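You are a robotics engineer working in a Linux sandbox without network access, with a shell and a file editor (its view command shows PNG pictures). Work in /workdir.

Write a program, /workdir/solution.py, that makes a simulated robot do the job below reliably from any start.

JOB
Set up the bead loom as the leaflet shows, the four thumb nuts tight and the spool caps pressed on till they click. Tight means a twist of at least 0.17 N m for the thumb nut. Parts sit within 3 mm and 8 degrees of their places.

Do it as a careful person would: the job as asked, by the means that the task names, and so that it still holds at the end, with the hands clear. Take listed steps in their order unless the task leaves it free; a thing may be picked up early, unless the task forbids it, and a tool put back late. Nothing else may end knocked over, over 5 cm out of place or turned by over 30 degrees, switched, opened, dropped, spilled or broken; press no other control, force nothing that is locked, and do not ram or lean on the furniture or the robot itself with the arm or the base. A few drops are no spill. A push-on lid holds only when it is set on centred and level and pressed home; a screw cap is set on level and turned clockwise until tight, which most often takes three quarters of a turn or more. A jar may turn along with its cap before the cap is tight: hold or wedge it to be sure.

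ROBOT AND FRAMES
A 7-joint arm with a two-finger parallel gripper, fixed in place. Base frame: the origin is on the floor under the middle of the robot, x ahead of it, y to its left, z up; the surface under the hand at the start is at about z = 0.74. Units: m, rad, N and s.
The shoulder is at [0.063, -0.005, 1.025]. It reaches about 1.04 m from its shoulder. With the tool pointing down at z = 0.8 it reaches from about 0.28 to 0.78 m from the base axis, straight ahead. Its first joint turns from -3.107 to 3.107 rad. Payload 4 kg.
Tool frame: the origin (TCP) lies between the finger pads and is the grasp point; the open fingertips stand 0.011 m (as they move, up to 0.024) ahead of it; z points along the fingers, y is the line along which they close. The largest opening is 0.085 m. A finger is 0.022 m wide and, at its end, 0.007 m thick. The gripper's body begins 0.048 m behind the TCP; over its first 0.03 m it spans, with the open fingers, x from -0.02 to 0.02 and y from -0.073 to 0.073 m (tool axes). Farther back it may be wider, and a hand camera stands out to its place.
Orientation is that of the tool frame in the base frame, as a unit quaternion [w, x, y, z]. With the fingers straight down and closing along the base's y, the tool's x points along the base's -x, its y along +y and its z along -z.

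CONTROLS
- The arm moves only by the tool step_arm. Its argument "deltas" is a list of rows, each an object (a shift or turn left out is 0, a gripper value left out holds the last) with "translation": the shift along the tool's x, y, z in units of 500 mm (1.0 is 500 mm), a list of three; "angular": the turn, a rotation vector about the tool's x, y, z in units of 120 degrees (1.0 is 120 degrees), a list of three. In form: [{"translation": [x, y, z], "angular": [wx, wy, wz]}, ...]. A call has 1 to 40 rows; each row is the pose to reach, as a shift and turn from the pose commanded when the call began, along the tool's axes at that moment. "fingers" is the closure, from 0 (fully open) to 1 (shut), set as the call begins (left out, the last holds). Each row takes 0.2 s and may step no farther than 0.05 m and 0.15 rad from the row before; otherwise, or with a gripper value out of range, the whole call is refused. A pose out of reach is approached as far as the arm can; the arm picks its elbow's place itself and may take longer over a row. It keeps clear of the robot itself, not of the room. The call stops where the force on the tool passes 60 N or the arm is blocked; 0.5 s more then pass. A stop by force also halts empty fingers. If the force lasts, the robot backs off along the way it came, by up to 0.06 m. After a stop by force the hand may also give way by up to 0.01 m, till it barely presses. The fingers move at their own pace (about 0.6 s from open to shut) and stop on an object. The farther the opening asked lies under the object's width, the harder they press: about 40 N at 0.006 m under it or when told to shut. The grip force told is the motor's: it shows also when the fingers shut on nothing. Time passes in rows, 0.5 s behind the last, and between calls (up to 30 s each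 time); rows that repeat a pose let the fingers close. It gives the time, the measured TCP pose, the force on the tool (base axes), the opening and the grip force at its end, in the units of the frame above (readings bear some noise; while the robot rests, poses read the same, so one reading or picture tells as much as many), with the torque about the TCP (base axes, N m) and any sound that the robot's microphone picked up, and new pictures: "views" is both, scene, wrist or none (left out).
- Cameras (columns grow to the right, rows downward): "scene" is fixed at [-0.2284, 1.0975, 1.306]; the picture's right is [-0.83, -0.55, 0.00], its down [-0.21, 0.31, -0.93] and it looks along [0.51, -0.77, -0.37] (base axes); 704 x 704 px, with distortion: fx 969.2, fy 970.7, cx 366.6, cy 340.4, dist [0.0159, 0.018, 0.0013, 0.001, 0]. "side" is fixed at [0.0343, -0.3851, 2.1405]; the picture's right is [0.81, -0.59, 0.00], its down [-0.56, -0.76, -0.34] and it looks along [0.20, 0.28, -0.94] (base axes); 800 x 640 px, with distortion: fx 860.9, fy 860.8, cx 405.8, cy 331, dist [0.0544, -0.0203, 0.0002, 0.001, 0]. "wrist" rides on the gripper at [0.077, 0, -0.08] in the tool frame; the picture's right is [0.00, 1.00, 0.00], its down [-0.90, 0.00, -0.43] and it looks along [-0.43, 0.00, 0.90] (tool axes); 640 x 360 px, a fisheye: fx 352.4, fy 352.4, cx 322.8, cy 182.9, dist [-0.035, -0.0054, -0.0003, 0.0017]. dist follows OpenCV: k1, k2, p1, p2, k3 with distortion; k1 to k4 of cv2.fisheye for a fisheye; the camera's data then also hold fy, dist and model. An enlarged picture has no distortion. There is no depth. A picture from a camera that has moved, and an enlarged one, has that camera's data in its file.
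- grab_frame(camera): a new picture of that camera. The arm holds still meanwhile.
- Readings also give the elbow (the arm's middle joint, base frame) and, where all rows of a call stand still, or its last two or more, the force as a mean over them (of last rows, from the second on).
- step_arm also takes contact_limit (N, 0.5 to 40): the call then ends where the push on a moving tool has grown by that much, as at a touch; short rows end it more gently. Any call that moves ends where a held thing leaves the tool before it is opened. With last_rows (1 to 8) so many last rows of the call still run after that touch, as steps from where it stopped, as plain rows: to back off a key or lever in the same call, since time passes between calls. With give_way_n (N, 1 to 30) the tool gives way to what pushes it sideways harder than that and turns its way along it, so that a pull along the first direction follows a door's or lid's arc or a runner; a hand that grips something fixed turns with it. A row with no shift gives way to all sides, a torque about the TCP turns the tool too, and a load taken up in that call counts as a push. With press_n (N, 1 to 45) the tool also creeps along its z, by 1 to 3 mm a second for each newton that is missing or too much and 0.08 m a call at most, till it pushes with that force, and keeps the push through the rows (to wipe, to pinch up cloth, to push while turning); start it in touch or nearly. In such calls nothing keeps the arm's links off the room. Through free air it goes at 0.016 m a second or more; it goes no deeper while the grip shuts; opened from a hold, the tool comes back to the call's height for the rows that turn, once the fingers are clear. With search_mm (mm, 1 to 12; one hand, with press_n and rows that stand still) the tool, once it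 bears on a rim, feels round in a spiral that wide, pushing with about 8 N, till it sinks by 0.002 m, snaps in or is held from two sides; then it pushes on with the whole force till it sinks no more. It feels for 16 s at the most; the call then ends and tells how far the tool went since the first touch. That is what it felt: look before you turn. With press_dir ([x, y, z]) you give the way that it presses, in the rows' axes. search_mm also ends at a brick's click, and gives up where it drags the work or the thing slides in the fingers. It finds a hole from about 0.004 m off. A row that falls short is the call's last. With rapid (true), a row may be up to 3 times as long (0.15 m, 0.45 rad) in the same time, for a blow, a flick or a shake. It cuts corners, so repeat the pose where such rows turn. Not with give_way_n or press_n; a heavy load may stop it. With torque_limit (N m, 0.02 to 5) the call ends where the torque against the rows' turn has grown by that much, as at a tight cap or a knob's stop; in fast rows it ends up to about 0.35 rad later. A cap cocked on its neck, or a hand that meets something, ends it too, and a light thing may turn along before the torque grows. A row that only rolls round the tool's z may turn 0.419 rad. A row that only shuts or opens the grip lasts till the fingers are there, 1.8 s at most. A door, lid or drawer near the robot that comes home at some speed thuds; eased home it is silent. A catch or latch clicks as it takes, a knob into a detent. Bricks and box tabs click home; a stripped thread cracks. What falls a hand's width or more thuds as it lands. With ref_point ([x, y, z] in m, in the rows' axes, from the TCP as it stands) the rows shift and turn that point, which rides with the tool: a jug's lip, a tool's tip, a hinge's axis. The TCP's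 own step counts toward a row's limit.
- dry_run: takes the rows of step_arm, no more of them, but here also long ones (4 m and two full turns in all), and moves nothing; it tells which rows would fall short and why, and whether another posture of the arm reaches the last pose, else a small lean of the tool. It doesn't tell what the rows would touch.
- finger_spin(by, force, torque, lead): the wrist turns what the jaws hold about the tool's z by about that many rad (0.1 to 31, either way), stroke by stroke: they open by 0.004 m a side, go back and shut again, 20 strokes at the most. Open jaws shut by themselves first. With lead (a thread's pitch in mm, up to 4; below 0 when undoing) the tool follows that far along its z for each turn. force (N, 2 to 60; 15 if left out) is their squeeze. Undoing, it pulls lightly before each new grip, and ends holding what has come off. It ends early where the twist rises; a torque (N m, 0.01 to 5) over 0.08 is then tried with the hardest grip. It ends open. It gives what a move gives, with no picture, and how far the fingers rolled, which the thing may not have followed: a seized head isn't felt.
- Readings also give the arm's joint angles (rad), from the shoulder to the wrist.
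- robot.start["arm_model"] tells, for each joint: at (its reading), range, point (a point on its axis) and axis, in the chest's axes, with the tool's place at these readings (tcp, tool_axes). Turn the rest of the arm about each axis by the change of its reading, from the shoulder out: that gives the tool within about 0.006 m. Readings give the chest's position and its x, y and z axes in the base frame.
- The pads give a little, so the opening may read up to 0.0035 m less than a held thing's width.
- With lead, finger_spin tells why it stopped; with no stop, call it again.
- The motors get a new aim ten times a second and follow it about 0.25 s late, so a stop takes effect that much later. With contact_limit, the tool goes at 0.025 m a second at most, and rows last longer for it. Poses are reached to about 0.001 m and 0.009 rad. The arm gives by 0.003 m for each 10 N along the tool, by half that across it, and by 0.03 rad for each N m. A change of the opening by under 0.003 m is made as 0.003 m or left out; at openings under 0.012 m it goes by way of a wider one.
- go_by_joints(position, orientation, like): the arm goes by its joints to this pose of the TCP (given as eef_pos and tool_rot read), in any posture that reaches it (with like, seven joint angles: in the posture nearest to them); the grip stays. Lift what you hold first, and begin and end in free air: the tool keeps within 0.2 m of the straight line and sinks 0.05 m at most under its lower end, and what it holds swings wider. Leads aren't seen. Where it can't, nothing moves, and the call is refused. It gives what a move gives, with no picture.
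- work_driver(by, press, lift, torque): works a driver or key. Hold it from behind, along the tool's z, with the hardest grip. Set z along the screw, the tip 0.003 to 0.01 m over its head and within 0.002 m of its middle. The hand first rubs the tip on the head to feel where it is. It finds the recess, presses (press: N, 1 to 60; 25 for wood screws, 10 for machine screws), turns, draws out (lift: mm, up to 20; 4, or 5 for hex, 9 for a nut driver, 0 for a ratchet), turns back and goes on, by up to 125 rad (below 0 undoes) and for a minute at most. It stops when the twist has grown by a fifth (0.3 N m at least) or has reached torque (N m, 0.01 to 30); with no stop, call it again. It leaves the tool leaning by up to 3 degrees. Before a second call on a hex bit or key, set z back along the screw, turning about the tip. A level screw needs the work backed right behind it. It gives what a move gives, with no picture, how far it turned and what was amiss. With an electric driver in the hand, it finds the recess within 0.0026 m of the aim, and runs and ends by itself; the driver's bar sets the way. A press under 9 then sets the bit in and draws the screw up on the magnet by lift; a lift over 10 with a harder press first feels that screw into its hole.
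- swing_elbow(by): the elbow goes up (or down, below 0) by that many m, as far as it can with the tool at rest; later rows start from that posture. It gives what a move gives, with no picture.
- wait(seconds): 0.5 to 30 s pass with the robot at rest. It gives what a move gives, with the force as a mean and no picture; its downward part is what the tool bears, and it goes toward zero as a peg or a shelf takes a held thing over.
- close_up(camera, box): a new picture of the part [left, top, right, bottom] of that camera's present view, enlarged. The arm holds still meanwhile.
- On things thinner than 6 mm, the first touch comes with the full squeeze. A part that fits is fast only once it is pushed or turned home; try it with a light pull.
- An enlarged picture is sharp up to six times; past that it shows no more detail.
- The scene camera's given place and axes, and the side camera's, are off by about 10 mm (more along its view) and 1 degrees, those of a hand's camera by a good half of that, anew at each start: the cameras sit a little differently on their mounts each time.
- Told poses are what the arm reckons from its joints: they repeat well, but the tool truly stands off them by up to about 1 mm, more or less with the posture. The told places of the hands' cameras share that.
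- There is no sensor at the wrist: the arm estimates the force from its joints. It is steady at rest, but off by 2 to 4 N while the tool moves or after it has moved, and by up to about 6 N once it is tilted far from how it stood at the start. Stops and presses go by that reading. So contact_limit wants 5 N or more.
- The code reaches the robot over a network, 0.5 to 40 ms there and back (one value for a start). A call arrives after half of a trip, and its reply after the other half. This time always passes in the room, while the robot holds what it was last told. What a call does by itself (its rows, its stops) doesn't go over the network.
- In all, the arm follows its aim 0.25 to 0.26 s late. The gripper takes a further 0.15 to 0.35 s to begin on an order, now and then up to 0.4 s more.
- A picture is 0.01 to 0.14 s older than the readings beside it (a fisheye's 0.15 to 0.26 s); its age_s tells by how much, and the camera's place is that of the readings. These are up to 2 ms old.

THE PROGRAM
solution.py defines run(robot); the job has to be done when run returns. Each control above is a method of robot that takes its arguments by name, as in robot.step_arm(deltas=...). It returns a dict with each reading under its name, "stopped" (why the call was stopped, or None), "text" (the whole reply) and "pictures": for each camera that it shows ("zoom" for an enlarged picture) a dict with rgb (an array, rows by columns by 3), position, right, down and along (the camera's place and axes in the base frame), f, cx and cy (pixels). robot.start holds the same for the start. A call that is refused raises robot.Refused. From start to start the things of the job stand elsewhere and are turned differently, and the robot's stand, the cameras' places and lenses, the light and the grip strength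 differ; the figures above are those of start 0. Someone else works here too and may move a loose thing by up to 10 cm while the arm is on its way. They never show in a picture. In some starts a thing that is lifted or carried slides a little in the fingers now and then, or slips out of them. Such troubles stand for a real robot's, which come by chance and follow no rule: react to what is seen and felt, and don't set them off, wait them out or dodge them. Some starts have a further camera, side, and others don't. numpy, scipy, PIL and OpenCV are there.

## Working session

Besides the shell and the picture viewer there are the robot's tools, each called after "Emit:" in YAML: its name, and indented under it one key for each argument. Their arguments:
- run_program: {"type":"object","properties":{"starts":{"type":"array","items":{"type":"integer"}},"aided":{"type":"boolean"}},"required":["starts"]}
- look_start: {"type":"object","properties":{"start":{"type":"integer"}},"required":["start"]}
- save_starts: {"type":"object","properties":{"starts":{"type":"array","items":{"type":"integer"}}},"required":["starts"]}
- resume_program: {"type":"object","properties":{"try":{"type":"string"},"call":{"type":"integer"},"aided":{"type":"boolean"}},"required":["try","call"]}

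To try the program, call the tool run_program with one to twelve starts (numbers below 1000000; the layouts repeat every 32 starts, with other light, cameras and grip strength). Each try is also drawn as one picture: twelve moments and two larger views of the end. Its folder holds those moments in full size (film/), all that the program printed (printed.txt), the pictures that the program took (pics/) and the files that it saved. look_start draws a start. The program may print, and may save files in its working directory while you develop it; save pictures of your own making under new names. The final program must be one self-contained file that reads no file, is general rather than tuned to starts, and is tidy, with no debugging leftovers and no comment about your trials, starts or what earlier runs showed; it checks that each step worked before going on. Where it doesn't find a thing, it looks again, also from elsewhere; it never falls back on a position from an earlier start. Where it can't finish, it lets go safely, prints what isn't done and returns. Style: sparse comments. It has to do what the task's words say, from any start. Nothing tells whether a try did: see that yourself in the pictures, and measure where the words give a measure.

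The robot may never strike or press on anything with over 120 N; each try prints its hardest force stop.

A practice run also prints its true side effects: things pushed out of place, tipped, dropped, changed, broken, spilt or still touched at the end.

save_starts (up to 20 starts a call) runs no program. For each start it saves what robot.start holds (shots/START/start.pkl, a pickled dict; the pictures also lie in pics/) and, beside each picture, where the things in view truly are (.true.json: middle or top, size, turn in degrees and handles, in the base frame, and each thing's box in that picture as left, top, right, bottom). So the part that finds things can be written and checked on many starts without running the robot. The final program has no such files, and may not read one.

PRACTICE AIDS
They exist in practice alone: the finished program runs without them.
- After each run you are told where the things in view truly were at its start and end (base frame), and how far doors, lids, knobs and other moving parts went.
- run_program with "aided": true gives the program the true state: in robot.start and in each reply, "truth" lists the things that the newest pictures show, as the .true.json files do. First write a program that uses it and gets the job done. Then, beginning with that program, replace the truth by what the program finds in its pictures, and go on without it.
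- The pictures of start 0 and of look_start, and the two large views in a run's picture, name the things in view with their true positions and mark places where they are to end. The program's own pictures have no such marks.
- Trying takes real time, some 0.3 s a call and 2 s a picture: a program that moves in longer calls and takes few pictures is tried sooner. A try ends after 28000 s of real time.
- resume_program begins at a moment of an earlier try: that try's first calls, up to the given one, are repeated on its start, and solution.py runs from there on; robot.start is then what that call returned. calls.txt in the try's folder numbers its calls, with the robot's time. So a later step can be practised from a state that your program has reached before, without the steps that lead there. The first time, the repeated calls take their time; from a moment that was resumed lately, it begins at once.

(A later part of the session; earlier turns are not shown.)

```bash
cd /workdir; cat src/60_job.py
```

```text
# ---------------------------------------------------------------- the job

SURVEY_HEIGHT, SURVEY_SHIFTS = 1.10, (0.0, 0.04, -0.04, 0.08)
PATIENCE = 30
SQUEEZE = 7 * MM
PITCH = HANDLING[NUT].proud / 6
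TIGHT, TIPS_APART, PAD_GIVE = 0.23, 6 * MM, 1.6 * MM
BALL = np.array(list(itertools.product((-1, 1), repeat=3))) * 0.75
SLIDES = list(itertools.product(np.arange(-9, 10, 3) * MM, np.arange(-8, 13, 4) * MM, np.arange(-24, 25, 8) * DEG))


class Trouble(Exception):
    """Something isn't as expected, so the table has to be looked over again."""


class Job:
    def __init__(self, robot):
        self.arm = Arm(robot, self.watch_hold)
        self.random = np.random.default_rng(0)
        self.scene = self.held = None
        self.calibrated, self.surveys, self.clicks_spent = False, 0, 0
        self.planners, self.nut_heights = {}, {}

    # ------------------------------------------------------------ moving

    def planner(self, without=None):
        scene = self.scene
        key = b''.join(pose.round(3).tobytes() for _, pose in scene.solids(without=without))
        if key not in self.planners:
            self.planners = dict(list(self.planners.items())[-1:])
            self.planners[key] = Planner(self.arm.kinematics, scene, self.random, without)
        return self.planners[key]

    def outline(self, opening=None):
        """Points of the hand and of what it holds."""
        points = [hand_points(width) for width in (self.arm.opening, opening) if width is not None]
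        if self.held:
            rims = apply(self.held.pose, self.held.shape.rims)
            points.append(np.c_[rims, np.full(len(rims), MM)])
        return np.vstack(points)

    def grips(self, width):
        return -4 * MM < self.arm.opening - width < 2 * MM

    def watch_hold(self):
        if self.held and self.arm.opening < self.held.width - 4 * MM:
            name, self.held = self.held.kind.name, None
            raise Trouble(f'the {name} slipped out of the fingers')

    def renew_grip(self):
        if self.held and 'left the tool' in self.arm.reading['text']:
            self.arm.set_opening(self.held.width - SQUEEZE)

    def try_going(self, goal, opening=None):
        """False if no free way leads to the goal."""
        arm, fingers = self.arm, {} if opening is None else dict(fingers=closure(opening))
        for _ in range(3):
            if abs(arm.joints[2]) > 0.6:
                arm.call('swing_elbow', by=0.3)
            rows = self.planner().route(arm, goal, self.outline(opening), self.held)
            if rows is None:
                return False
            arrived = arm.follow(rows, 2, **fingers)
            stopped = arm.reading['stopped']
            self.renew_grip()
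            if arrived:
                return True
            if stopped and 'left the tool' not in stopped:
                break
            arm.rest()
        raise Trouble('a move fell short')

    def go(self, goal, opening=None):
        if not self.try_going(goal, opening):
            raise Trouble('no free way')

    def feel_down(self, goal, limit=6):
        """Goes gently toward the goal. Tells how far above it the tool ends."""
        self.arm.line(goal, 0.005, contact_limit=limit)
        return self.arm.tool[2, 3] - goal[2, 3]

    def come_to(self, goal):
        """Goes gently down to a pose, and exactly so. False if something is in the way."""
        arrived = any(self.feel_down(goal) < 1.5 * MM for _ in range(2))
        if arrived:
            self.arm.place_exactly(goal)
        return arrived

    def back_off(self, by=0.05):
        self.arm.line(shifted(self.arm.aim, by * way_out(self.arm.aim)), 0.015)

    def let_go(self):
        """Opens the fingers and leaves the part where it is."""
        arm, held = self.arm, self.held
        arm.rest()
        thing = Thing(held.kind, arm.tool @ held.pose)
        arm.set_opening(min(arm.opening + RELEASE, FULL_OPENING))
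        self.scene.loose.append(thing)
        self.held = None
        self.back_off()
        return thing

    # ------------------------------------------------------------ looking

    def sweep(self, shift):
        arm, views = self.arm, []
        stops = [[0.52 + shift, side * azimuth * DEG, SURVEY_HEIGHT, 0, 0, side * 90 * DEG]
                 for side in (1, -1) for azimuth in np.linspace(62, -40, 6)]
        goals = arm.kinematics.poses_at(stops)
        if not (self.scene and self.try_going(goals[0], FULL_OPENING) and abs(arm.joints[2]) < 0.6):
            arm.line(shifted(arm.aim, (SURVEY_HEIGHT - arm.aim[2, 3]) * EZ), fingers=0.0)
            arm.unwind(goals[0])
        for goal in goals:
            arm.follow(arm.kinematics.rows_along(arm.ends(goal)), 2)
            views += [arm.close_up(box) for box in ([70, 0, 330, 260], [316, 0, 576, 260])]
        return views

    def circle_bed(self):
        arm, views = self.arm, []
        middle = self.scene.bed[:3, 3] + 0.03 * EZ
        for yaw, slant in ((-2.7, 35), (-1.5, 5), (-1.5, 38), (0.0, 0), (1.5, 38), (2.7, 5)):
            for distance in (0.36, 0.42):
                goal = arm.viewpoint(middle, distance, np.arctan2(middle[1], middle[0]) + yaw, slant * DEG)
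                clear = self.planner().space.room(goal[None], self.outline(), 0.04)[0] > 0.04
                if clear and arm.kinematics.postures(goal)[1] > 0.03 and self.try_going(goal):
                    views += [arm.close_up(box) for box in ([90, 0, 340, 250], [306, 0, 556, 250])]
                    break
        return views

    def survey(self):
        """Looks the whole table over, each time from another line."""
        self.surveys += 1
        wide = self.sweep(SURVEY_SHIFTS[(self.surveys - 1) % len(SURVEY_SHIFTS)])
        scene, before = Scene(wide), self.scene
        scene.find_table(wide)
        rough = scene.find_bed(wide)
        if self.calibrated:
            scene.bed, scene.fitted = before.bed, before.fitted
            poses = [before.bed] + [rough @ half for half in spins([0, np.pi]) if rough is not None]
            scene.follow_bed(poses, wide, [10, 10, 7, 5, 4, 3, 2, 1.5, 1])
        elif rough is None:
            raise Trouble('the bed is not in sight')
        else:
            scene.bed = rough
        scene.find_leaflet(wide)
        self.scene, self.planners = scene, {}
        views = wide + self.circle_bed()
        if self.calibrated:
            self.track_bed(views)
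        elif not scene.settle_bed(scene.bed, views):
            raise Trouble('the bed is not clear to see')
        self.calibrated = True
        scene.find_table(wide)
        scene.find_leaflet(wide)
        scene.find_mats(wide)
        scene.find_clutter(wide)
        self.find_seated(views)
        scene.find_parts(views)
        scene.find_clutter(wide)
        self.planners = {}

    def find_seated(self, views):
        """Looks for parts that sit in seats which aren't yet known to be taken."""
        scene, kind = self.scene, self.next_kind()
        scene.read(views, scene.things)
        for seat in self.open_seats(kind) if kind else []:
            thing = scene.confirm(kind, [shifted(scene.bed @ seat, rise * MM * EZ) for rise in (0, 2.5, 5)], views, scene.solids())
            if thing:
                scene.loose.append(thing)

    def views_around(self, thing):
        """Close pictures of a thing from two sides."""
        views, others = [], self.scene.solids(thing.place, thing)
        marks = thing.place + 0.5 * thing.shape.radius * BALL * [1, 1, 0.3]
        for _ in range(2):
            vantages = self.planner().vantages(self.arm, thing.place, views, self.outline())
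            for tool, eye in itertools.islice(vantages, 200):
                hidden = np.any([shape.hides(apply(inv(pose), eye), apply(inv(pose), marks), 0) for shape, pose in others], 0)
                if hidden.mean() < 0.3 and self.try_going(tool):
                    views.append(self.arm.look(thing.place + (thing.shape.radius + 22 * MM) * BALL))
                    break
        self.scene.read(views, [other for other in self.scene.things if other is not thing])
        return views

    def inspect(self, thing):
        """Finds a loose thing anew from close by."""
        scene, views = self.scene, self.views_around(thing)
        others, found = scene.solids(thing.place, thing), None
        if scene.on_bed(thing.place):
            homes = [scene.bed @ seat for seat in self.open_seats(thing.kind)]
            found = scene.confirm(thing.kind, [thing.pose] + [home for home in homes if norm(home[:3, 3] - thing.place) < 3 * MM], views, others)
        found = (found or scene.recognise(thing.kind, thing.place, views, others, thing.pose)
                 or best_of(scene.candidates(thing.kind, views, thing)))
        if found is None:
            raise Trouble(f'the {thing.kind.name} is not where it was')
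        thing.pose, thing.support = found.pose, found.support
        if scene.on_bed(thing.place):
            self.track_bed(views)

    def see_held(self):
        """Finds how the part lies between the fingers, where it may have slid."""
        held, shape = self.held, self.held.shape
        self.renew_grip()
        view = self.arm.look(apply(self.arm.tool @ held.pose, shape.rims * (1 + 8 * MM / shape.radius)))
        tool, others = view.tool, self.scene.solids(view.tool[:3, 3])
        firm = looseness(np.array([2, 0.3, 1]) * MM, [0.008, 0.06, 0.008], tool[:3, :3])

        def fitted(pose, reaches):
            pose = fit(shape, pose, [view], reaches, firm, others)
            return edge_support(shape, pose, [view], others)[0], pose

        found = [fitted(tool @ held.pose, [1.5, 1, 0.7, 0.5, 0.35, 0.3])]
        if found[0][0] < 0.72:
            pad = frame(0.015 * EZ)
            rough = [fitted(tool @ pad @ frame([x, 0, z], turn(EY * pitch)) @ inv(pad) @ held.pose, [2, 1.3, 0.8]) for x, z, pitch in SLIDES]
            for _, pose in sorted(rough, key=lambda pair: -pair[0])[:5]:
                support, pose = fitted(pose, [1, 0.7, 0.5, 0.35, 0.3])
                found.append((support - 0.04, pose))
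        held.support, pose = max(found, key=lambda pair: pair[0])
        if held.support < 0.42:
            raise Trouble(f'the {held.kind.name} is not clear to see in the fingers')
        held.pose = inv(tool) @ pose

    def track_bed(self, views):
        if not self.scene.follow_bed([self.scene.bed], views, [3, 2, 1.5, 1, 0.6, 0.4, 0.3]):
            raise Trouble('the bed is not where it was')

    # ------------------------------------------------------------ handling

    def pick(self, thing, grasp):
        arm, scene, shape = self.arm, self.scene, thing.shape
        way = way_out(grasp.pose @ grasp.hold)
        self.go(shifted(grasp.pose @ grasp.hold, 0.05 * way), grasp.opening)
        view = arm.look(thing.place + (shape.radius + 12 * MM) * BALL)
        others = scene.solids(thing.place, thing)
        pose = fit(shape, grasp.pose, [view], [2, 1.5, 1, 0.7, 0.5], looseness([1.5 * MM, 1.5 * MM, 0.6 * MM], 0.01), others)
        if edge_support(shape, pose, [view], others)[0] < 0.6 * thing.support:
            return False
        goal = pose @ grasp.hold
        arm.line(shifted(goal, 0.04 * way))
        if self.feel_down(goal) < 2.5 * MM:
            arm.set_opening(grasp.width - SQUEEZE)
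            if self.grips(grasp.width):
                scene.loose.remove(thing)
                self.held = Held(thing.kind, inv(grasp.hold), grasp.width)
                self.held.pose[::2, 3] = (inv(arm.tool) @ pose)[::2, 3]
                rods = TABLE + (ROD_TOP + 10) * MM - apply(pose, shape.rims)[:, 2].min()
                self.back_off(max(0.025, rods * scene.on_bed(thing.place)))
                return True
            arm.set_opening(grasp.opening)
        self.back_off()
        return False

    def set_down(self):
        """Sets the held part down in a free place, as near to upright as it can get."""
        arm, held = self.arm, self.held
        thing, hold = Thing(held.kind, arm.tool @ held.pose), inv(held.pose)
        worth, *landing = self.planner().landings(thing, hold[None], held.width)[0]
        if not np.isfinite(worth):
            landing = 0.0, self.outline()[:, 2].max(), 0
        for _ in range(4):
            spots = self.planner().spots(thing, hold, held.width, *landing)
            goal = next((spot for spot in spots if self.try_going(shifted(spot, 0.025 * EZ))), None)
            if goal is None:
                break
            arm.rest()
            if self.feel_down(goal) < 6 * MM or not np.isfinite(worth):
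                return self.let_go()
            stamp(self.scene.clutter, apply(goal, self.outline()[:, :3] * [1, 1, 0]), 0.04)
            self.planners = {}
            self.back_off()
        raise Trouble('there is no free place')

    def shove(self, thing):
        """Pushes a part that can't be grasped toward open ground."""
        option = self.planner(thing).shove(thing, self.planner().space)
        if option is None:
            raise Trouble(f'the {thing.kind.name} cannot be grasped')
        start, way, _ = option
        self.go(shifted(start, 0.04 * EZ), 0.0)
        if self.feel_down(start) < 3 * MM:
            self.arm.line(shifted(start, way), 0.005, contact_limit=10)
            thing.pose = shifted(thing.pose, (self.arm.tool - start)[:3, 3] * [0.9, 0.9, 0])
            self.arm.line(shifted(self.arm.aim, -3 * MM * unit(way)))
        self.back_off()

    def line_up(self, seats):
        """Brings the held part over the best of the seats. Gives its pose in that seat, in the bed's frame, or None
        if it meets something on the way."""
        arm, held, handling = self.arm, self.held, HANDLING[self.held.kind]
        _, _, target = self.planner().seating(held.kind, seats, inv(held.pose))
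        if target is None:
            raise Trouble('no seat is in reach')
        mouth = shifted(self.scene.bed @ target @ inv(held.pose), handling.travel * EZ)
        least = (ROD_TOP + 12) * MM - apply(target, held.shape.rims)[:, 2].min() - handling.travel
        for rise in max(least, 0.02) + np.arange(0, 0.1, 0.01):
            stops = np.array([shifted(mouth, rise * EZ + side * mouth[:3, 1]) for side in (0.025, 0, -0.025)])
            if (self.planner().space.room(stops, self.outline(), 0.012) > 0.006).all():
                break
        sides = sorted(stops[::2], key=lambda stop: norm(stop[:3, 3] - arm.tool[:3, 3]))
        around = self.scene.bed[:3, 3] * EZ + mouth[:3, 3] * [1, 1, 0] + [0.1, 0.1, 0.06] * BALL + 0.06 * EZ
        self.go(sides[0])
        views = [arm.look(around, [(held.shape, held.pose)])]
        arm.line(sides[1], settle=2)
        views.append(arm.look(around, [(held.shape, held.pose)]))
        self.see_held()
        self.track_bed(views)
        _, _, target = self.planner().seating(held.kind, [target], inv(held.pose))
        if target is None:
            raise Trouble(f'the {held.kind.name} has slid too far in the fingers')
        mouth = shifted(self.scene.bed @ target @ inv(held.pose), handling.travel * EZ)
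        arm.line(shifted(mouth, rise * EZ))
        return target if self.come_to(shifted(mouth, 4 * MM * EZ)) else None

    def jiggle(self, pivot, radius):
        """Works the held part to and fro under a light push."""
        arm = self.arm
        start, lever = arm.aim, frame(pivot)
        phases = np.linspace(0, 4 * np.pi, 21)
        circles = [lever @ frame([size * np.cos(phase), size * np.sin(phase), -2.5 * MM], turn(EZ * 2 * DEG * np.sin(1.5 * phase)))
                   for phase, size in zip(phases, radius * np.sin(phases / 4) ** 2)]
        arm.follow([circle @ inv(lever) @ start for circle in circles], 1)

    def slide_home(self, target):
        """Lowers the held part into its seat. True if it got there."""
        arm, held, handling = self.arm, self.held, HANDLING[self.held.kind]
        home, above = shifted(self.scene.bed @ target, handling.proud * EZ), arm.aim
        left = (above @ held.pose)[2, 3] - home[2, 3]
        for _ in range(4):
            way = [left]
            while way[-1] > -1.5 * MM:
                careful = way[-1] < 7 * MM or way[-1] > handling.travel - handling.proud - 3 * MM
                way.append(way[-1] - (1.5 * MM if careful else 5 * MM))
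            start = frame([*above[:2, 3], arm.aim[2, 3]], above[:3, :3])
            arm.follow([shifted(start, (z - left) * EZ) for z in way[1:] or way], contact_limit=8)
            self.see_held()
            before, left = left, (arm.tool @ held.pose)[2, 3] - home[2, 3]
            at_mouth = left > handling.travel - handling.proud - 2 * MM
            if left < 2 * MM:
                return True
            if at_mouth and before - left < MM:
                return False
            self.jiggle(apply(home, [-10 * MM * (held.kind is CHEEK), 0, 0]), 2.5 * MM if at_mouth else 1.2 * MM)
            arm.rest()
            left = (arm.tool @ held.pose)[2, 3] - home[2, 3]
        return False

    def fit_held(self, seats):
        for _ in range(3):
            target = self.line_up(seats)
            self.clicks_spent = self.arm.clicks
            if target is not None and self.slide_home(target):
                return self.inspect(self.let_go())
            self.lift_clear()
        raise Trouble(f'the {self.held.kind.name} does not go in')

    def lift_clear(self):
        """Lifts the hand, and what it holds, above the rods."""
        arm = self.arm
        lowest = apply(arm.tool, self.outline()[:, :3])[:, 2].min()
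        arm.line(shifted(arm.aim, max(TABLE + (ROD_TOP + 15) * MM - lowest, 0.01) * EZ), 0.015)

    # ------------------------------------------------------------ securing

    def turning_room(self, thing, place, opening, most):
        """The upright tool pose at a place from which the hand can roll farthest, up to that angle, and how far."""
        tools, free = self.planner(thing).uprights(place, opening)
        if not free.any():
            raise Trouble(f'there is no room for the hand at the {thing.kind.name}')
        first, last = longest_run(free, round(most / YAW_STEP))
        return tools[first], YAW_STEP * (last - first)

    def run_down(self, nut, seat):
        """Runs the nut down its rod, stroke by stroke."""
        arm, handling = self.arm, HANDLING[NUT]
        opening, lowest = handling.width + 10 * MM, (self.scene.bed @ seat @ handling.grasp)[2, 3]
        start, stroke = self.turning_room(nut, np.r_[nut.place[:2], lowest], opening, 3.0)
        if stroke < 0.5:
            raise Trouble('there is no room to turn the nut')
        height = self.nut_heights.get(seat.tobytes(), handling.proud)
        left, stalls = height / PITCH * 2 * np.pi + 0.3, 0
        self.go(shifted(start, 0.03 * EZ), opening)
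        arm.rest()
        if self.feel_down(shifted(start, height * EZ)) > 2.5 * MM:
            raise Trouble('the fingers do not get round the nut')
        while left > 0.1 and stalls < 3:
            arm.rest()
            arm.line(shifted(start, min(left * PITCH / (2 * np.pi), height) * EZ), settle=1)
            arm.set_opening(0.0)
            if not self.grips(handling.width):
                raise Trouble('the nut is not between the fingers')
            asked = min(stroke, left)
            turned = arm.roll(asked, PITCH * asked / (2 * np.pi), torque_limit=0.3)
            arm.set_opening(opening)
            left, stalls = left - turned, stalls + 1 if turned < asked - 0.2 else 0
            self.nut_heights[seat.tobytes()] = max(left, 0) * PITCH / (2 * np.pi)
            if stalls and left < 1.5:
                break
            arm.roll(-turned)
        self.back_off(0.03)

    def twist_top(self, nut, seat):
        """Twists the nut with the fingertips pressed on its top. Gives the torque, and its height over the seat."""
        arm, home = self.arm, self.scene.bed @ seat
        top = np.r_[nut.place[:2], home[2, 3] + nut.shape.high[2] + finger_tip(TIPS_APART)]
        start, _ = self.turning_room(nut, top, TIPS_APART, 0.8)
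        self.go(shifted(start, 0.02 * EZ), TIPS_APART)
        unloaded = np.mean(arm.twist(24))
        arm.place_exactly(shifted(start, 9 * MM * EZ))
        idle = arm.force
        pressed = arm.bear_down(idle + 48 * EZ, top[2] - 5 * MM)
        torque = np.mean(arm.twist(30, idle + 48 * EZ)[12:]) - unloaded if pressed else 0.0
        height = arm.tool[2, 3] - top[2] + PAD_GIVE
        arm.ease_off(idle)
        self.back_off(0.03)
        if height < -3 * MM:
            raise Trouble('the fingertips missed the nut')
        return torque, height

    def tighten(self, nut, seat):
        """Screws the nut on. The pads may slip on its rim before it is tight, so the last twist is given from above.
        True if the nut is down and that twist was hard enough."""
        self.run_down(nut, seat)
        for _ in range(3):
            torque, height = self.twist_top(nut, seat)
            if not 0.5 * TIGHT < torque < TIGHT:
                break
        self.nut_heights[seat.tobytes()] = np.clip(height, 0.2 * MM, HANDLING[NUT].proud)
        nut.pose[2, 3] += height - self.height_over(nut, seat)
        return torque >= TIGHT and height < 1.8 * MM

    def press(self, cap, seat):
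        """Presses the cap down with the shut fingertips till it clicks. True if it is home."""
        arm = self.arm
        top = cap.place + (cap.shape.high[2] + finger_tip(0.0)) * EZ
        start, _ = self.turning_room(cap, top, 0.0, 0.0)
        self.go(shifted(start, 0.05 * EZ), 0.0)
        self.come_to(shifted(start, 3 * MM * EZ))
        idle = arm.force
        for force in (20, 35, 52):
            if not arm.bear_down(idle + force * EZ, top[2] - 7 * MM, True) or arm.clicks > self.clicks_spent:
                break
        clicked, self.clicks_spent = arm.clicks > self.clicks_spent, arm.clicks
        arm.ease_off(idle)
        self.back_off(0.06)
        self.inspect(cap)
        return self.sits_in(cap, seat) and (clicked or self.height_over(cap, seat) < 0.5 * MM)

    # ------------------------------------------------------------ the order of things

    def open_seats(self, kind):
        taken = [pose[:3, 3] for other, pose in (self.scene.fitted if self.scene else []) if other is kind]
        return [seat for seat in HANDLING[kind].seats if all(norm(seat[:3, 3] - place) > 0.02 for place in taken)]

    def next_kind(self):
        return next((kind for kind in HANDLING if self.open_seats(kind)), None)

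    def height_over(self, thing, seat):
        return thing.place[2] - (self.scene.bed @ seat)[2, 3]

    def sits_in(self, thing, seat):
        """A nut or cap counts as soon as it is on its rod, since lifting it might lift the bed."""
        handling = HANDLING[thing.kind]
        off = inv(self.scene.bed) @ thing.pose
        shift = off[:3, 3] - seat[:3, 3]
        if handling.proud:
            return norm(shift[:2]) < 5 * MM and -5 * MM < shift[2] < handling.proud + 5 * MM
        alike = np.einsum('kij,ij->k', (seat @ handling.alike)[:, :3, :3], off[:3, :3]).max()
        return norm(shift[:2]) < 2.9 * MM and abs(shift[2]) < 2.2 * MM and alike > 1 + 2 * np.cos(6 * DEG)

    def best_grasp(self, things, seats):
        """The part that is best taken now and its grasp: straight to one of the seats if that can be."""
        for plan in (lambda planner, thing: seats and planner.fitting_grasp(thing, seats), Planner.moving_grasp):
            options = [(thing, grasp) for thing in things for grasp in [plan(self.planner(thing), thing)] if grasp]
            if options:
                return max(options, key=lambda option: option[1].worth)
        return None, None

    def seat_of(self, thing):
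        return next((seat for seat in self.open_seats(thing.kind) if self.sits_in(thing, seat)), None)

    def secure(self, thing, seat):
        if not HANDLING[thing.kind].proud or (self.tighten if thing.kind is NUT else self.press)(thing, seat):
            self.scene.loose.remove(thing)
            self.scene.fitted.append((thing.kind, seat))

    def carry(self, thing, seats):
        """Takes the part to one of the seats, or else to a better place. False if it can't be grasped."""
        self.inspect(thing)
        if self.seat_of(thing) is not None:
            return True
        grasp = self.best_grasp([thing], seats)[1]
        if grasp and self.pick(thing, grasp):
            if grasp.direct:
                self.fit_held(seats)
            else:
                self.see_held()
                self.set_down()
        return grasp is not None

    def advance(self, kind):
        """Brings one part of that kind a step nearer to being fitted, or takes what hinders that out of the way."""
        scene, seats = self.scene, self.open_seats(kind)
        things = [thing for thing in scene.loose if thing.kind is kind]
        for thing in things:
            if self.seat_of(thing) is not None:
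                return self.secure(thing, self.seat_of(thing))
        if not things:
            raise Trouble(f'no {kind.name} is in sight')
        movable = [thing for thing in scene.loose if self.seat_of(thing) is None]
        stray = self.best_grasp([thing for thing in movable if scene.on_bed(thing.place)], [])[0]
        thing = stray or self.best_grasp(things, seats)[0] or things[0]
        if not self.carry(thing, seats if thing.kind is kind else []):
            near = [other for other in movable if other is not thing and gap_between(thing, other) < 0.03]
            neighbour = self.best_grasp(near, [])[0]
            if neighbour:
                self.carry(neighbour, [])
            else:
                self.shove(thing)

    def look_over(self):
        """Makes sure that the parts that no rod holds are still in their seats."""
        scene = self.scene
        for entry in [entry for entry in scene.fitted if entry[0] in (ROLLER, TEAL_TIN, RED_TIN)]:
            thing = Thing(entry[0], scene.bed @ entry[1])
            scene.fitted = [other for other in scene.fitted if other is not entry]
            scene.loose.append(thing)
            self.inspect(thing)
            if self.sits_in(thing, entry[1]):
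                self.secure(thing, entry[1])

    def get_clear(self):
        """Brings the hand up into free air and puts down what it holds."""
        arm = self.arm
        arm.rest()
        if not self.held:
            arm.set_opening(min(arm.opening + RELEASE, FULL_OPENING))
        if self.scene:
            self.lift_clear()
        if self.held:
            self.set_down()

    def work(self):
        """Goes through the steps. After any trouble it looks the table over and goes on."""
        tries, most, lost, looked_over = 0, 0, True, False
        while tries < PATIENCE and not looked_over:
            tries += 1
            try:
                if lost:
                    self.get_clear()
                    self.survey()
                    lost = False
                elif self.next_kind():
                    self.advance(self.next_kind())
                    lost = tries % 8 == 0
                else:
                    self.look_over()
                    looked_over, lost = not self.next_kind(), True
            except (Trouble, self.arm.robot.Refused, np.linalg.LinAlgError) as trouble:
                print(f'Looking again: {trouble}.')
                lost = True
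            if self.scene and len(self.scene.fitted) > most:
                tries, most = 0, len(self.scene.fitted)

    def lay_down(self):
        if self.held:
            self.feel_down(shifted(self.arm.aim, (TABLE - self.arm.aim[2, 3]) * EZ))
            self.let_go()

    def withdraw(self):
        self.arm.line(shifted(self.arm.aim, max(1.0 - self.arm.aim[2, 3], 0.01) * EZ), settle=2)

    def finish(self):
        """Leaves the hand empty and clear, and tells what isn't done."""
        for step in (self.get_clear, self.lay_down, self.withdraw):
            try:
                step()
            except (Trouble, self.arm.robot.Refused) as trouble:
                print(f'Ending: {trouble}.')
        left = [f'{len(self.open_seats(kind))} x {kind.name}' for kind in HANDLING if self.open_seats(kind)]
        print('Not done: ' + ', '.join(left) + '.' if left else 'The loom is set up.')


def longest_run(free, most):
    """The ends of the longest run of free places, cut down to that length, and as near to the middle as can be."""
    runs = [(first, last) for first in range(len(free)) for last in range(first, min(first + most + 1, len(free)))
            if free[first:last + 1].all()]
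    return max(runs, key=lambda run: (run[1] - run[0], -abs(sum(run) + 1 - len(free))), default=(0, 0))


def run(robot):
    job = Job(robot)
    job.work()
    job.finish()
```

```bash
cd /workdir; cat src/35_scene.py src/37_hunt.py
```

```text
# ---------------------------------------------------------------- finding the things

TABLE = 0.74
CELL, CORNER, CELLS = 2 * MM, np.array([0.1, -0.8]), (500, 800)
BIN_LOW, BIN_STEP, BIN_COUNT = np.array([-2.3, -1.2, -0.8]), np.array([0.1, 0.02, 0.03]), (33, 115, 76)
UNSEEN, PLAIN, RIM, BED = range(4)
LEAST_SUPPORT, GOOD_SUPPORT = 0.42, 0.6


@functools.cache
def evidence_table():
    """For each ground and colour bin: how much the bin speaks for each colour against that ground (-1 to 1)."""
    bins = np.indices(BIN_COUNT).reshape(3, -1).T * BIN_STEP + BIN_LOW
    fits = np.zeros((len(bins), len(COLOURS)), np.float32)
    for k, modes in enumerate(TINTS.values()):
        for mode in modes:
            fits[:, k] = np.maximum(fits[:, k], np.exp(-0.5 * norm((bins - mode[:3]) / mode[3:]) ** 2))
    table = np.zeros((4, *fits.shape), np.float16)
    for ground, colour in ((PLAIN, 'plain'), (RIM, 'walnut'), (BED, 'wood')):
        behind = np.maximum(fits[:, 0], fits[:, COLOURS.index(colour)])
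        table[ground, :, :-1] = np.log((fits[:, :-1] + 0.03) / (behind[:, None] + 0.05)) / 3
        table[ground, :, 0] = 2 * behind ** 0.25 - 1
    return table


def tones(rgb):
    logs = np.log(rgb.astype(np.float32) + 12)
    return logs @ np.array([[1 / 3, 1, 0], [1 / 3, -1, 1], [1 / 3, 0, -1]], np.float32)


def commonest_tone(views):
    pixels = np.vstack([tones(cv2.resize(view.rgb, (64, 64), interpolation=cv2.INTER_AREA)).reshape(-1, 3) for view in views])
    pixels = pixels[pixels[:, 0] > np.median(pixels[:, 0]) - 0.5]
    counts, *ticks = np.histogram2d(pixels[:, 1], pixels[:, 2], 160, [[-0.4, 0.4]] * 2)
    peak = np.unravel_index(ndimage.gaussian_filter(counts, 2).argmax(), counts.shape)
    hue = np.array([ticks[0][peak[0]], ticks[1][peak[1]]])
    return np.median(pixels[norm(pixels[:, 1:] - hue) < 0.02], 0).astype(np.float32)


def cells_of(points):
    cells = np.rint((points[..., :2] - CORNER) / CELL).astype(np.intp)
    return np.clip(cells[..., 0], 0, CELLS[0] - 1), np.clip(cells[..., 1], 0, CELLS[1] - 1)


def stamp(image, points, value):
    """Raises the map to the value within the points' outline."""
    corners = cv2.convexHull(np.rint((points[:, 1::-1] - CORNER[::-1]) / CELL * 16).astype(np.int32))
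    mask = cv2.fillConvexPoly(np.zeros(CELLS, np.uint8), corners, 1, cv2.LINE_8, 4) > 0
    image[mask] = np.maximum(image[mask], value[mask] if np.ndim(value) else value)


def overhead(views, z, image_of, fewest=1):
    """The mean over the views of something in their pixels, as a map at that height."""
    sums = np.zeros((*CELLS, 2), np.float32)
    for view in views:
        seen = (view.ground > 0).astype(np.float32)
        sums += cv2.warpPerspective(cv2.merge([image_of(view) * seen, seen]), view.plane(CORNER, TABLE + z * MM),
                                    CELLS[::-1], flags=cv2.INTER_LINEAR | cv2.WARP_INVERSE_MAP)
    return sums[..., 0] / np.maximum(sums[..., 1], fewest)


def search_map(image, boxes, yaws):
    """For each cell, the best match of a pattern of weighted boxes (mm) over the yaws, and that yaw."""
    half = int(np.hypot(np.abs(boxes)[:, :2].max(), np.abs(boxes)[:, 2:4].max()) * MM / CELL) + 1
    offsets = (np.indices((2 * half + 1,) * 2).T.swapaxes(0, 1) - half) * CELL / MM
    best, best_yaw = np.full(CELLS, -np.inf, np.float32), np.zeros(CELLS)
    for yaw in yaws:
        x, y = np.moveaxis(offsets @ turn(EZ * yaw)[:2, :2], -1, 0)
        pattern = np.zeros(x.shape, np.float32)
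        for x0, x1, y0, y1, weight in boxes:
            pattern[(x >= x0) & (x <= x1) & (y >= y0) & (y <= y1)] = weight
        match = cv2.filter2D(image, -1, pattern / pattern.clip(0).sum(), borderType=cv2.BORDER_CONSTANT)
        best_yaw[match > best] = yaw
        best = np.maximum(best, match)
    return best, best_yaw


def peaks(match, yaws, count, apart, least):
    found, match = [], match.copy()
    while len(found) < count and match.max() > least:
        row, column = np.unravel_index(match.argmax(), CELLS)
        found.append((frame([*(CORNER + CELL * np.array([row, column])), TABLE], turn(EZ * yaws[row, column])), match.max()))
        cv2.circle(match, (int(column), int(row)), int(apart / CELL), -9.0, -1)
    return found


def about(x, y):
    return -x / 2, x / 2, -y / 2, y / 2


class Kind:
    """A sort of part: how its colour shows in maps (height, length, width), the attitudes that it can rest in,
    and the turns (in half turns) that keep its rough outline."""

    def __init__(self, name, shape, count, colour, prints, attitudes, flips=()):
        self.name, self.shape, self.count, self.prints = name, shape, count, prints
        self.colour = COLOURS.index(colour)
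        self.attitudes = [turn(np.array([x, y, 0]) * DEG) for x, y in attitudes]
        self.flips = [np.eye(4)] + [frame(rot=turn(flip * np.pi)) for flip in flips]
        self.turned = not shape.boxes


UP, OVER, FLAT, ASIDE = (0, 0), (180, 0), (90, 0), (0, 90)
CHEEK = Kind('cheek', cheek_shape(), 4, 'walnut', [(40, 52, 18), (14, 60, 52)], [UP, FLAT, ASIDE], [EX, EY, EZ])
ROLLER = Kind('roller', roller_shape(), 2, 'wood', [(16, 80, 22)], [ASIDE])
BRIDGE = Kind('bridge', bridge_shape(), 2, 'wood', [(14, 122, 18)], [UP, FLAT], [EX])
NUT = Kind('thumb nut', nut_shape(), 4, 'brass', [(15, 22, 22)], [UP, OVER, (0, 64), (0, -64), ASIDE, (0, -90)])
BLACK_SPOOL = Kind('black spool', spool_shape('black'), 1, 'black', [(17, 26, 26)], [UP, ASIDE])
WHITE_SPOOL = Kind('white spool', spool_shape('pale'), 1, 'wood', [(37, 24, 24), (15, 36, 36)], [UP, ASIDE])
CAP = Kind('spool cap', cap_shape(), 2, 'yellow', [(13, 14, 14)], [UP, ASIDE], [EX * k / 4 for k in range(1, 8)])
TEAL_TIN = Kind('teal tin', tin_shape('teal'), 1, 'teal', [(26, 32, 32)], [UP, ASIDE], [EX])
RED_TIN = Kind('red tin', tin_shape('red'), 1, 'red', [(26, 32, 32)], [UP, ASIDE], [EX])
LARGE_KINDS, SMALL_KINDS = [CHEEK, ROLLER, BRIDGE, TEAL_TIN, RED_TIN], [NUT, BLACK_SPOOL, WHITE_SPOOL, CAP]
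KINDS = LARGE_KINDS + SMALL_KINDS
BED_SHAPE, LEAFLET_SHAPE = bed_shape(), leaflet_shape()
ON_TABLE = looseness([0.03, 0.03, 1.5 * MM], [0.003, 0.003, 0.2])


class Thing:
    def __init__(self, kind, pose):
        self.kind, self.shape, self.pose = kind, kind.shape, pose
        self.merit = self.colours = self.edges = self.support = 0.0

    @property
    def place(self):
        return self.pose[:3, 3]


class Held(Thing):
    """A part between the fingers; its pose is in the tool frame."""

    def __init__(self, kind, pose, width):
        super().__init__(kind, pose)
        self.width = width


class Scene:
    """Where everything is: the table's front edge, the bed, the mats, the leaflet, the loose and the fitted parts."""

    def __init__(self, views):
        self.evidence, self.random = evidence_table(), np.random.default_rng(1)
        self.tone = commonest_tone(views)
        self.grounds = np.full(CELLS, PLAIN, np.uint8)
        self.floor, self.cloth, self.clutter = np.zeros((3, *CELLS), np.float32)
        self.bed = self.leaflet = None
        self.front, self.mats, self.loose, self.fitted = 0.0, [], [], []

    @property
    def things(self):
        return self.loose + [Thing(kind, self.bed @ pose) for kind, pose in self.fitted]

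    def solids(self, near=None, without=None):
        things = [thing for thing in self.things if thing is not without and (near is None or norm(thing.place - near) < 0.2)]
        return [(thing.shape, thing.pose) for thing in things] + [(BED_SHAPE, self.bed)] * (self.bed is not None)

    def on_bed(self, place):
        return bool((np.abs(apply(inv(self.bed), place)) < BED_SHAPE.high + 5 * MM)[:2].all())

    def read(self, views, explained=()):
        """Sorts each view's pixels into colour bins and marks the ground that lies behind them."""
        for view in views:
            if view.bins is None:
                rgb = cv2.GaussianBlur(view.rgb, (0, 0), 0.8)
                tone = tones(rgb) - self.tone
                tone[rgb.min(-1) > 243] = (0.9, 0, 0)
                bins = np.rint((tone - BIN_LOW) / BIN_STEP).astype(np.int32)
                view.bins = np.ravel_multi_index(np.moveaxis(bins, -1, 0), BIN_COUNT, mode='clip').astype(np.int32)
            view.ground = cv2.warpPerspective(self.grounds, view.plane(CORNER, TABLE + 4 * MM), tuple(view.size), flags=cv2.INTER_NEAREST)
            if self.bed is not None:
                view.cover(BED_SHAPE, self.bed, BED, 2 * MM)
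            if self.leaflet is not None:
                view.cover(LEAFLET_SHAPE, self.leaflet, UNSEEN)
            view.cover(view.hand, view.tool, UNSEEN, 2.5 * MM)
            for thing in explained:
                view.cover(thing.shape, thing.pose, UNSEEN, 1.0 * MM)

    def colour_map(self, views, z, colour):
        return overhead(views, z, lambda view: self.evidence[view.ground, view.bins, colour])

    def find_table(self, views):
        self.grounds[:] = PLAIN
        self.read(views)
        plain = self.colour_map(views, 0, COLOURS.index('plain')) > 0.3
        row = 20 + int(np.argmax(np.convolve(plain[:, 150:-150].mean(1), np.repeat([1, -1], 10), 'same')[20:200]))
        gain = np.cumsum(plain[row + 4:row + 20].mean(0) - 0.5)
        first, last = np.argmin(gain[:CELLS[1] // 2]), CELLS[1] // 2 + np.argmax(gain[CELLS[1] // 2:])
        self.front = CORNER[0] + row * CELL
        self.grounds[:] = UNSEEN
        self.grounds[row + 1:, first + 3:last - 3] = PLAIN

    def find_bed(self, views):
        """The bed's rough pose, perhaps half a turn off."""
        self.bed = None
        self.read(views)
        wood = self.colour_map(views, BED_TOP, COLOURS.index('wood'))
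        pattern = [(*about(370, 180), -1), (*about(340, 150), 1)]
        found = peaks(*search_map(wood, pattern, np.arange(0, np.pi, 4 * DEG)), 1, 0.1, 0.15)
        return found[0][0] if found else None

    def settle_bed(self, pose, views):
        """Calibrates the camera on the bed and tells its two long sides apart."""
        marks = apply(pose, BED_SHAPE.patches[:, :3])
        views = [view for view in views if view.inside(view.project(marks)).mean() > 0.15]
        self.read(views)
        outlines = [copy.copy(view) for view in views]
        for view in outlines:
            wood = (self.evidence[PLAIN, view.bins, COLOURS.index('wood')] > 0.1).astype(np.uint8)
            view.rgb = cv2.merge([cv2.medianBlur(60 + 100 * wood, 9)] * 3)
        pose = calibrate(bed_board(6.0, 0.0).done(), pose, outlines, [30, 30, 20, 20, 14, 14, 10, 10, 7, 7, 5, 3], ON_TABLE)
        pose = calibrate(BED_SHAPE, pose, views, [3, 3, 2, 2, 1.5], ON_TABLE)
        pose = max((pose, pose @ frame(rot=turn(EZ * np.pi))), key=lambda p: edge_support(BED_SHAPE, p, views)[0])
        self.bed = calibrate(BED_SHAPE, frame([*pose[:2, 3], TABLE], pose[:3, :3]), views, [1.5, 1, 1, 0.6, 0.6, 0.4, 0.4], ON_TABLE)
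        return edge_support(BED_SHAPE, self.bed, views)[0] > 0.45

    def follow_bed(self, poses, views, reaches):
        """Fits the bed, with what is on it, from each of the poses. True if the best fit convinces."""
        found = []
        for pose in poses:
            others = [(kind.shape, pose @ seat) for kind, seat in self.fitted] + [(thing.shape, thing.pose) for thing in self.loose]
            pose = fit(BED_SHAPE, pose, views, reaches, looseness([8 * MM, 8 * MM, MM], [0.002, 0.002, 0.05]), others)
            found.append((edge_support(BED_SHAPE, pose, views, others)[0], pose))
        support, pose = max(found, key=lambda pair: pair[0])
        if support > 0.45:
            self.bed = pose
        return support > 0.45

    def find_leaflet(self, views):
        self.leaflet = None
        self.read(views)
        light = overhead(views, 2, lambda view: np.clip(tones(view.rgb)[..., 0] - self.tone[0], -0.2, 0.4))
        light[:int((self.front + 0.15 - CORNER[0]) / CELL)] = 0
        y = LEAFLET_WIDTH / 2
        pattern = [(-10, 10, -y - 14, y + 14, -0.85), (1, 10, -y, y, 1)]
        for pose, _ in peaks(*search_map(light, pattern, np.arange(-30, 31, 1.5) * DEG), 1, 0.1, 0.1):
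            pose = pose @ frame(2 * MM * EZ, turn(EY * LEAFLET_LEAN))
            prior = looseness([0.02, 0.03, MM], [0.002, 0.05, 0.05], turn(EZ * np.arctan2(pose[1, 0], pose[0, 0])))
            self.leaflet = fit(LEAFLET_SHAPE, pose, views, [20, 20, 14, 10, 7, 4, 2, 1], prior)

    def find_mats(self, views):
        self.mats = []
        self.floor[:] = 0
        self.grounds[self.grounds == RIM] = PLAIN
        self.read(views)
        rims = np.maximum(self.colour_map(views, 7, COLOURS.index('walnut')), -0.5) + 0.5
        for width in MAT_WIDTHS:
            pattern = [(*about(MAT_LENGTH + 1, width + 1), 1), (*about(MAT_LENGTH - 10, width - 10), 0)]
            shape = mat_shape(width)
            for pose, _ in peaks(*search_map(rims, pattern, np.arange(0, np.pi, 2 * DEG)), 2, 0.2, 0.3):
                pose = fit(shape, pose, views, [4, 3, 2, 1], ON_TABLE, [(BED_SHAPE, self.bed)])
                self.mats.append((edge_support(shape, pose, views)[0], shape, pose))
        self.mats.sort(key=lambda mat: -mat[0])
        self.mats = [(shape, pose) for k, (support, shape, pose) in enumerate(self.mats)
                     if support > 0.3 and all(norm(pose[:3, 3] - better[2][:3, 3]) > 0.15 for better in self.mats[:k])]
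        for shape, pose in self.mats:
            stamp(self.floor, apply(pose, shape.hulls[0]), MAT_TOP * MM)
        inside = self.floor > 0
        rim = ndimage.binary_dilation(inside, iterations=2) & ~ndimage.binary_erosion(inside, iterations=5)
        self.grounds[rim & (self.grounds == PLAIN)] = RIM

    def find_clutter(self, views):
        """Heights for the cloth and for whatever else the models don't explain."""
        self.read(views, self.things)
        cloth = ndimage.binary_opening(self.colour_map(views, 6, COLOURS.index('cloth')) > 0.1, iterations=2)
        self.cloth = np.minimum(0.5 * CELL * ndimage.distance_transform_edt(ndimage.binary_closing(cloth, iterations=3)), 35 * MM)
        odd = ndimage.binary_opening(self.colour_map(views, 10, 0) < -0.3, np.ones((2, 2))) & (self.cloth == 0)
        self.clutter = np.maximum(self.cloth, odd * (self.floor + 6 * MM))

    def bearing(self):
        """The heights that parts rest on."""
        heights = self.floor.copy()
        stamp(heights, apply(self.bed, BED_SHAPE.hulls[0]), BED_TOP * MM)
        return heights

    def colour_merit(self, patches, rots, places, views):
        """For many poses, the area (m^2) of the patches whose colours the pictures bear out."""
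        points = patches[:, :3] @ rots.swapaxes(1, 2) + places[:, None]
        colours, merit = patches[:, 7].astype(int), np.zeros(len(rots))
        for view in views:
            facing = (unit(view.pose[:3, 3] - places)[:, None] @ rots)[:, 0] @ patches[:, 3:6].T
            which, patch = np.nonzero(facing > 0)
            pixels = view.project(points[which, patch])
            u, v = np.clip(pixels + 0.5, 0, view.size - 1).astype(np.intp).T
            evidence = self.evidence[view.ground[v, u], view.bins[v, u], colours[patch]] * view.inside(pixels)
            merit += np.bincount(which, evidence * facing[which, patch] * patches[patch, 6], len(rots))
        return merit / len(views)

    def best_pose(self, shape, rots, places, views, bearing):
        if bearing is not None:
            rims = shape.rims @ rots.swapaxes(1, 2) + places[:, None] * [1, 1, 0]
            places[:, 2] = TABLE + (bearing[cells_of(rims)] - rims[..., 2]).max(1)
        merits = self.colour_merit(shape.patches, rots, places, views)
        return merits.max(), frame(places[merits.argmax()], rots[merits.argmax()])

    def guesses(self, kind, near, views):
        """For each attitude, the best pose by colour: level, and also leaning where the ground is uneven."""
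        shape, bearing = kind.shape, self.bearing()
        shifts = np.array([(x, y, 0) for x in (-5, 0, 5) for y in (-5, 0, 5)]) * MM
        for attitude in kind.attitudes:
            yaws = [0] if kind.turned and abs(attitude[2, 2]) > 0.99 else np.arange(0, np.pi, 15 * DEG)
            rots = np.repeat([turn(EZ * yaw) @ attitude for yaw in yaws], len(shifts), 0)
            merit, pose = self.best_pose(shape, rots, near + np.tile(shifts, (len(yaws), 1)), views, bearing)
            for lean in (0, min(14 * DEG, 5 * MM / shape.radius)):
                under = cells_of(apply(pose, shape.rims) + 0.6 * shifts[:, None])
                if merit < -0.1 * shape.radius ** 2 or (lean and not np.ptp(bearing[under] + self.cloth[under])):
                    break
                for scatter in (1.0, 1.0, 0.8, 0.6, 0.5, 0.4, 0.3, 0.2) if lean else (1.0, 0.6, 0.4):
                    noise = self.random.normal(size=(40, 6)) * scatter * (np.arange(40) > 0)[:, None]
                    rots = Rotation.from_rotvec(noise[:, 3:] * [lean, lean, 6 * DEG]).as_matrix() @ pose[:3, :3]
                    floor = None if lean and scatter < 0.7 else bearing
                    merit, pose = self.best_pose(shape, rots, pose[:3, 3] + noise[:, :3] * 2.5 * MM, views, floor)
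                yield merit, pose, not lean

    def weighed(self, kind, pose, views, others):
        thing = Thing(kind, pose)
        thing.support, length = edge_support(kind.shape, pose, views, others)
        thing.colours = self.colour_merit(kind.shape.face, pose[None, :3, :3], pose[None, :3, 3], views)[0]
        thing.edges = (thing.support - 0.4) * length / len(views)
        thing.merit = thing.colours + 6 * MM * thing.edges
        return thing

    def refined(self, kind, pose, level, views, others):
        prior = looseness([4 * MM, 4 * MM, 0.5 * MM], [0.005, 0.005, 0.2]) if level else looseness(3 * MM, 0.2)
        rough = fit(kind.shape, pose, views, [3, 2.5, 2, 1.5], prior, others)
        for flip in kind.flips:
            yield self.weighed(kind, fit(kind.shape, rough @ flip, views, [1.5, 1, 0.7, 0.5], prior, others, pose @ flip), views, others)

    def recognise(self, kind, near, views, others, hint=None):
        """The thing of that kind that best explains the pictures near a place, or None."""
        views = views_of(near, views)
        if not views:
            return None
        guesses = list(self.guesses(kind, near, views))
        least = 0.6 * max([0.0] + [merit for merit, _, _ in guesses])
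        starts = [(pose, level) for merit, pose, level in guesses if merit > least] + [(hint, False)] * (hint is not None)
        return best_of(thing for pose, level in starts for thing in self.refined(kind, pose, level, views, others))

    def confirm(self, kind, poses, views, others):
        """The thing of that kind that lies at one of the poses, perhaps turned over, or None."""
        views, prior, things = views_of(poses[0][:3, 3], views), looseness(2 * MM, 0.05), []
        for pose, flip in itertools.product(poses if views else [], kind.flips):
            things.append(self.weighed(kind, fit(kind.shape, pose @ flip, views, [2, 1.5, 1, 0.7, 0.5, 0.4], prior, others), views, others))
        return max((thing for thing in things if thing.support > LEAST_SUPPORT), key=lambda thing: thing.merit, default=None)

    def missing(self, kind):
        return kind.count - sum(thing.kind is kind for thing in self.things)

    def seeds(self, kind, views, count):
        for z, length, width in kind.prints:
            colours = overhead(views, z, lambda view: self.evidence[view.ground, view.bins, kind.colour].clip(0))
            pattern = [(*about(length + 12, width + 12), -0.4), (*about(length, width), 1)]
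            matches = search_map(colours, pattern, np.arange(0, np.pi, np.pi if length == width else 12 * DEG))
            for seed, match in peaks(*matches, count, min(kind.shape.radius + 5 * MM, 35 * MM), max(0.02, 0.2 * matches[0].max())):
                yield seed[:3, 3] + min(z, 20) * MM * EZ

    def candidates(self, kind, views, without=None):
        for near in self.seeds(kind, views, self.missing(kind) + 1):
            thing = self.recognise(kind, near, views, self.solids(near, without))
            if thing:
                yield thing

    def find_parts(self, views):
        """Takes the best explanations first, till each kind has its number."""
        for kinds in (LARGE_KINDS, LARGE_KINDS, SMALL_KINDS, SMALL_KINDS, KINDS):
            kinds = [kind for kind in kinds if self.missing(kind)]
            if kinds:
                self.read(views, self.things)
                candidates = [thing for kind in kinds for thing in self.candidates(kind, views)]
                for thing in sorted(candidates, key=lambda thing: -thing.merit):
                    if self.missing(thing.kind) and not any(overlap(thing, other) for other in self.things):
                        self.loose.append(thing)


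def views_of(place, views, most=6):
    views = [view for view in views if view.inside(view.project(place), 8)]
    views = [view for view in views if not view.hidden(place[None], []).any()]
    return sorted(views, key=lambda view: norm(view.pose[:3, 3] - place) / view.f)[:most]


def plausible(thing):
    colours = thing.colours / thing.shape.radius ** 2
    return (thing.support > 0.4 and colours > 0.08) or (thing.support > 0.55 and colours > -0.1)


def best_of(things):
    thing = max(things, key=lambda thing: thing.merit, default=None)
    return thing if thing and plausible(thing) else None


def gap_between(a, b):
    return norm(apply(a.pose, a.shape.rims)[:, None] - apply(b.pose, b.shape.rims)).min()


def overlap(a, b):
    if norm(a.place - b.place) > a.shape.radius + b.shape.radius:
        return False
    for one, other in ((a, b), (b, a)):
        inner = apply(inv(other.pose) @ one.pose, 0.8 * one.shape.patches[:, :3])
        if other.shape.holds(inner).mean() > 0.08:
            return True
    return False


# ---------------------------------------------------------------- finding a fallen part by its edges

WAYS, MARGIN = 8, 160
NEARBY = np.array(list(itertools.product(np.arange(-27, 28, 3), np.arange(-27, 28, 3), np.arange(-18, 70, 5)))) * MM


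def way_of(directions):
    return np.rint(np.arctan2(directions[..., 1], directions[..., 0]) * WAYS / np.pi).astype(int) % WAYS


def slopes(image, blur):
    image = cv2.GaussianBlur(image, (0, 0), blur)
    return np.stack([cv2.Sobel(image, cv2.CV_32F, *order) / 8 for order in ((1, 0), (0, 1))], -1)


def strange_edges(view, solids):
    """For each pixel on a sharp edge that no known thing explains, the way that the edge runs; else -1."""
    channels = cv2.LUT(view.rgb, EDGE_LOGS) @ EDGE_CHANNELS
    fine, coarse = (slopes(channels, blur) for blur in (1.1, 3.0))
    sharpness = (norm(fine) - 1.15 * norm(coarse)).max(-1).clip(0)
    across = unit(np.take_along_axis(fine, norm(fine).argmax(-1)[..., None, None], 2)[:, :, 0])
    dx, dy = (np.int16(across[..., k] * sharpness * 4000) for k in (0, 1))
    edges = cv2.Canny(dx, dy, 24, 48, L2gradient=True) * (view.ground > UNSEEN)
    for shape, pose in solids:
        match = match_edges(view, shape, pose, MM, [solid for solid in solids if solid[1] is not pose])
        for pixel, normal in zip(match['pixels'], match['normals']) if match else []:
            half = normal[::-1] * [1, -1] * shape.step * MM / match['pixel'] / 2
            cv2.line(edges, *(np.rint(pixel + side * half).astype(int).tolist() for side in (-1, 1)), 0, 4)
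    return np.where(edges > 0, way_of(across[..., ::-1] * [1, -1]), -1).astype(np.int8)


def nearness(view, ways, reach):
    """For each way and each second pixel, how near (in a byte) an edge of that way lies. Hidden places get a little."""
    maps = []
    for way in range(WAYS):
        exact, loose = (cv2.distanceTransform(np.uint8(~edges), cv2.DIST_L2, 3)[::2, ::2] / reach
                        for edges in (ways == way, (ways >= 0) & ((ways - way + 1) % WAYS < 3)))
        maps.append(np.where(view.ground[::2, ::2] > UNSEEN, 0.4 * np.exp(-0.5 * exact ** 2) + 0.6 * np.exp(-0.5 * loose ** 2), 0.25))
    maps = np.array(maps) - 0.4 * np.mean(maps, 0) + 0.1
    return np.pad(np.uint8(np.clip(200 * maps, 0, 255)), [(0, 0)] + [(MARGIN, MARGIN)] * 2, constant_values=50)


def tumbles(kind, random):
    """Random attitudes: those that the kind can rest in, level or leaning."""
    count = 350 if kind.turned else 1200
    rests = random.choice([attitude @ flip[:3, :3] for attitude in kind.attitudes for flip in kind.flips], count)
    leans = random.normal(size=(count, 3)) * [1, 1, 0] * random.choice([0, 10 * DEG, 25 * DEG, 25 * DEG], (count, 1))
    return turns(leans, np.ones(count)) @ turns(EZ, random.uniform(0, 2 * np.pi, count)) @ rests


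def rough_poses(kind, near, edges, random):
    """Poses round a place, the likeliest first."""
    shape, places, tables = kind.shape, near + NEARBY, {}
    for view, ways in edges.items():
        table = nearness(view, ways, 2.2 * MM * view.f / norm(view.pose[:3, 3] - near))
        tables[view] = table, np.rint((view.project(places) - view.project(near)) / 2).astype(np.int32) @ np.int32([1, table.shape[2]])
    found = []
    for rot in tumbles(kind, random):
        pose, merits = frame(near, rot), 0
        for view, (table, shifts) in tables.items():
            points, tangents, weights, _ = shape.outline(apply(inv(pose), view.pose[:3, 3]))
            some = np.searchsorted(np.cumsum(weights), spread(0, weights.sum(), weights.sum() / 36))
            pixels, ahead = (view.project(apply(pose, points[some] + step * tangents[some])) for step in (0, MM))
            columns, rows = np.rint(pixels / 2 + MARGIN).astype(int).T
            index = np.ravel_multi_index((way_of(ahead - pixels), rows, columns), table.shape, mode='clip').astype(np.int32)
            merits = merits + table.take(index[:, None] + shifts, mode='clip').sum(0, dtype=np.int32)
        found.append((merits.max(), frame(places[merits.argmax()], rot)))
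    return [pose for _, pose in sorted(found, key=lambda pair: -pair[0])]


def hunt(scene, kind, views, without=None):
    """A part of that kind in any attitude, also where it has the colour of the ground; or None."""
    known = [thing for thing in scene.things if thing is not without]
    scene.read(views, known)
    edges = {view: strange_edges(view, scene.solids(without=without)) for view in views}
    density = overhead(views, 30, lambda view: cv2.blur(np.float32((edges[view] >= 0) & (view.ground != RIM)), (9, 9)), 6)
    width, _, length = np.sort(kind.shape.high - kind.shape.low) / MM
    matches = search_map(np.sqrt(density * (scene.cloth == 0)), [(*about(length, width + 8), 1)], np.arange(0, np.pi, 12 * DEG))
    found = []
    for seed, _ in peaks(*matches, 8, 0.035, 0.3 * matches[0].max()):
        near = seed[:3, 3] + 25 * MM * EZ
        close, others = views_of(near, views, 8), scene.solids(near, without)
        if len(close) < 2:
            continue
        poses = rough_poses(kind, near, {view: edges[view] for view in close}, scene.random)[:16]
        poses = [fit(kind.shape, pose, close, [4, 3, 2, 1.5, 1], looseness(5 * MM, 0.3), others) for pose in poses]
        things = sorted((scene.weighed(kind, pose, close, others) for pose in poses), key=lambda thing: -thing.support)
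        found += [better for thing in things[:3] for better in scene.refined(kind, thing.pose, False, close, others)
                  if better.support > LEAST_SUPPORT and not any(overlap(better, other) for other in known)]
        if any(thing.support > GOOD_SUPPORT for thing in found):
            break
    return max(found, key=lambda thing: thing.merit, default=None)
```

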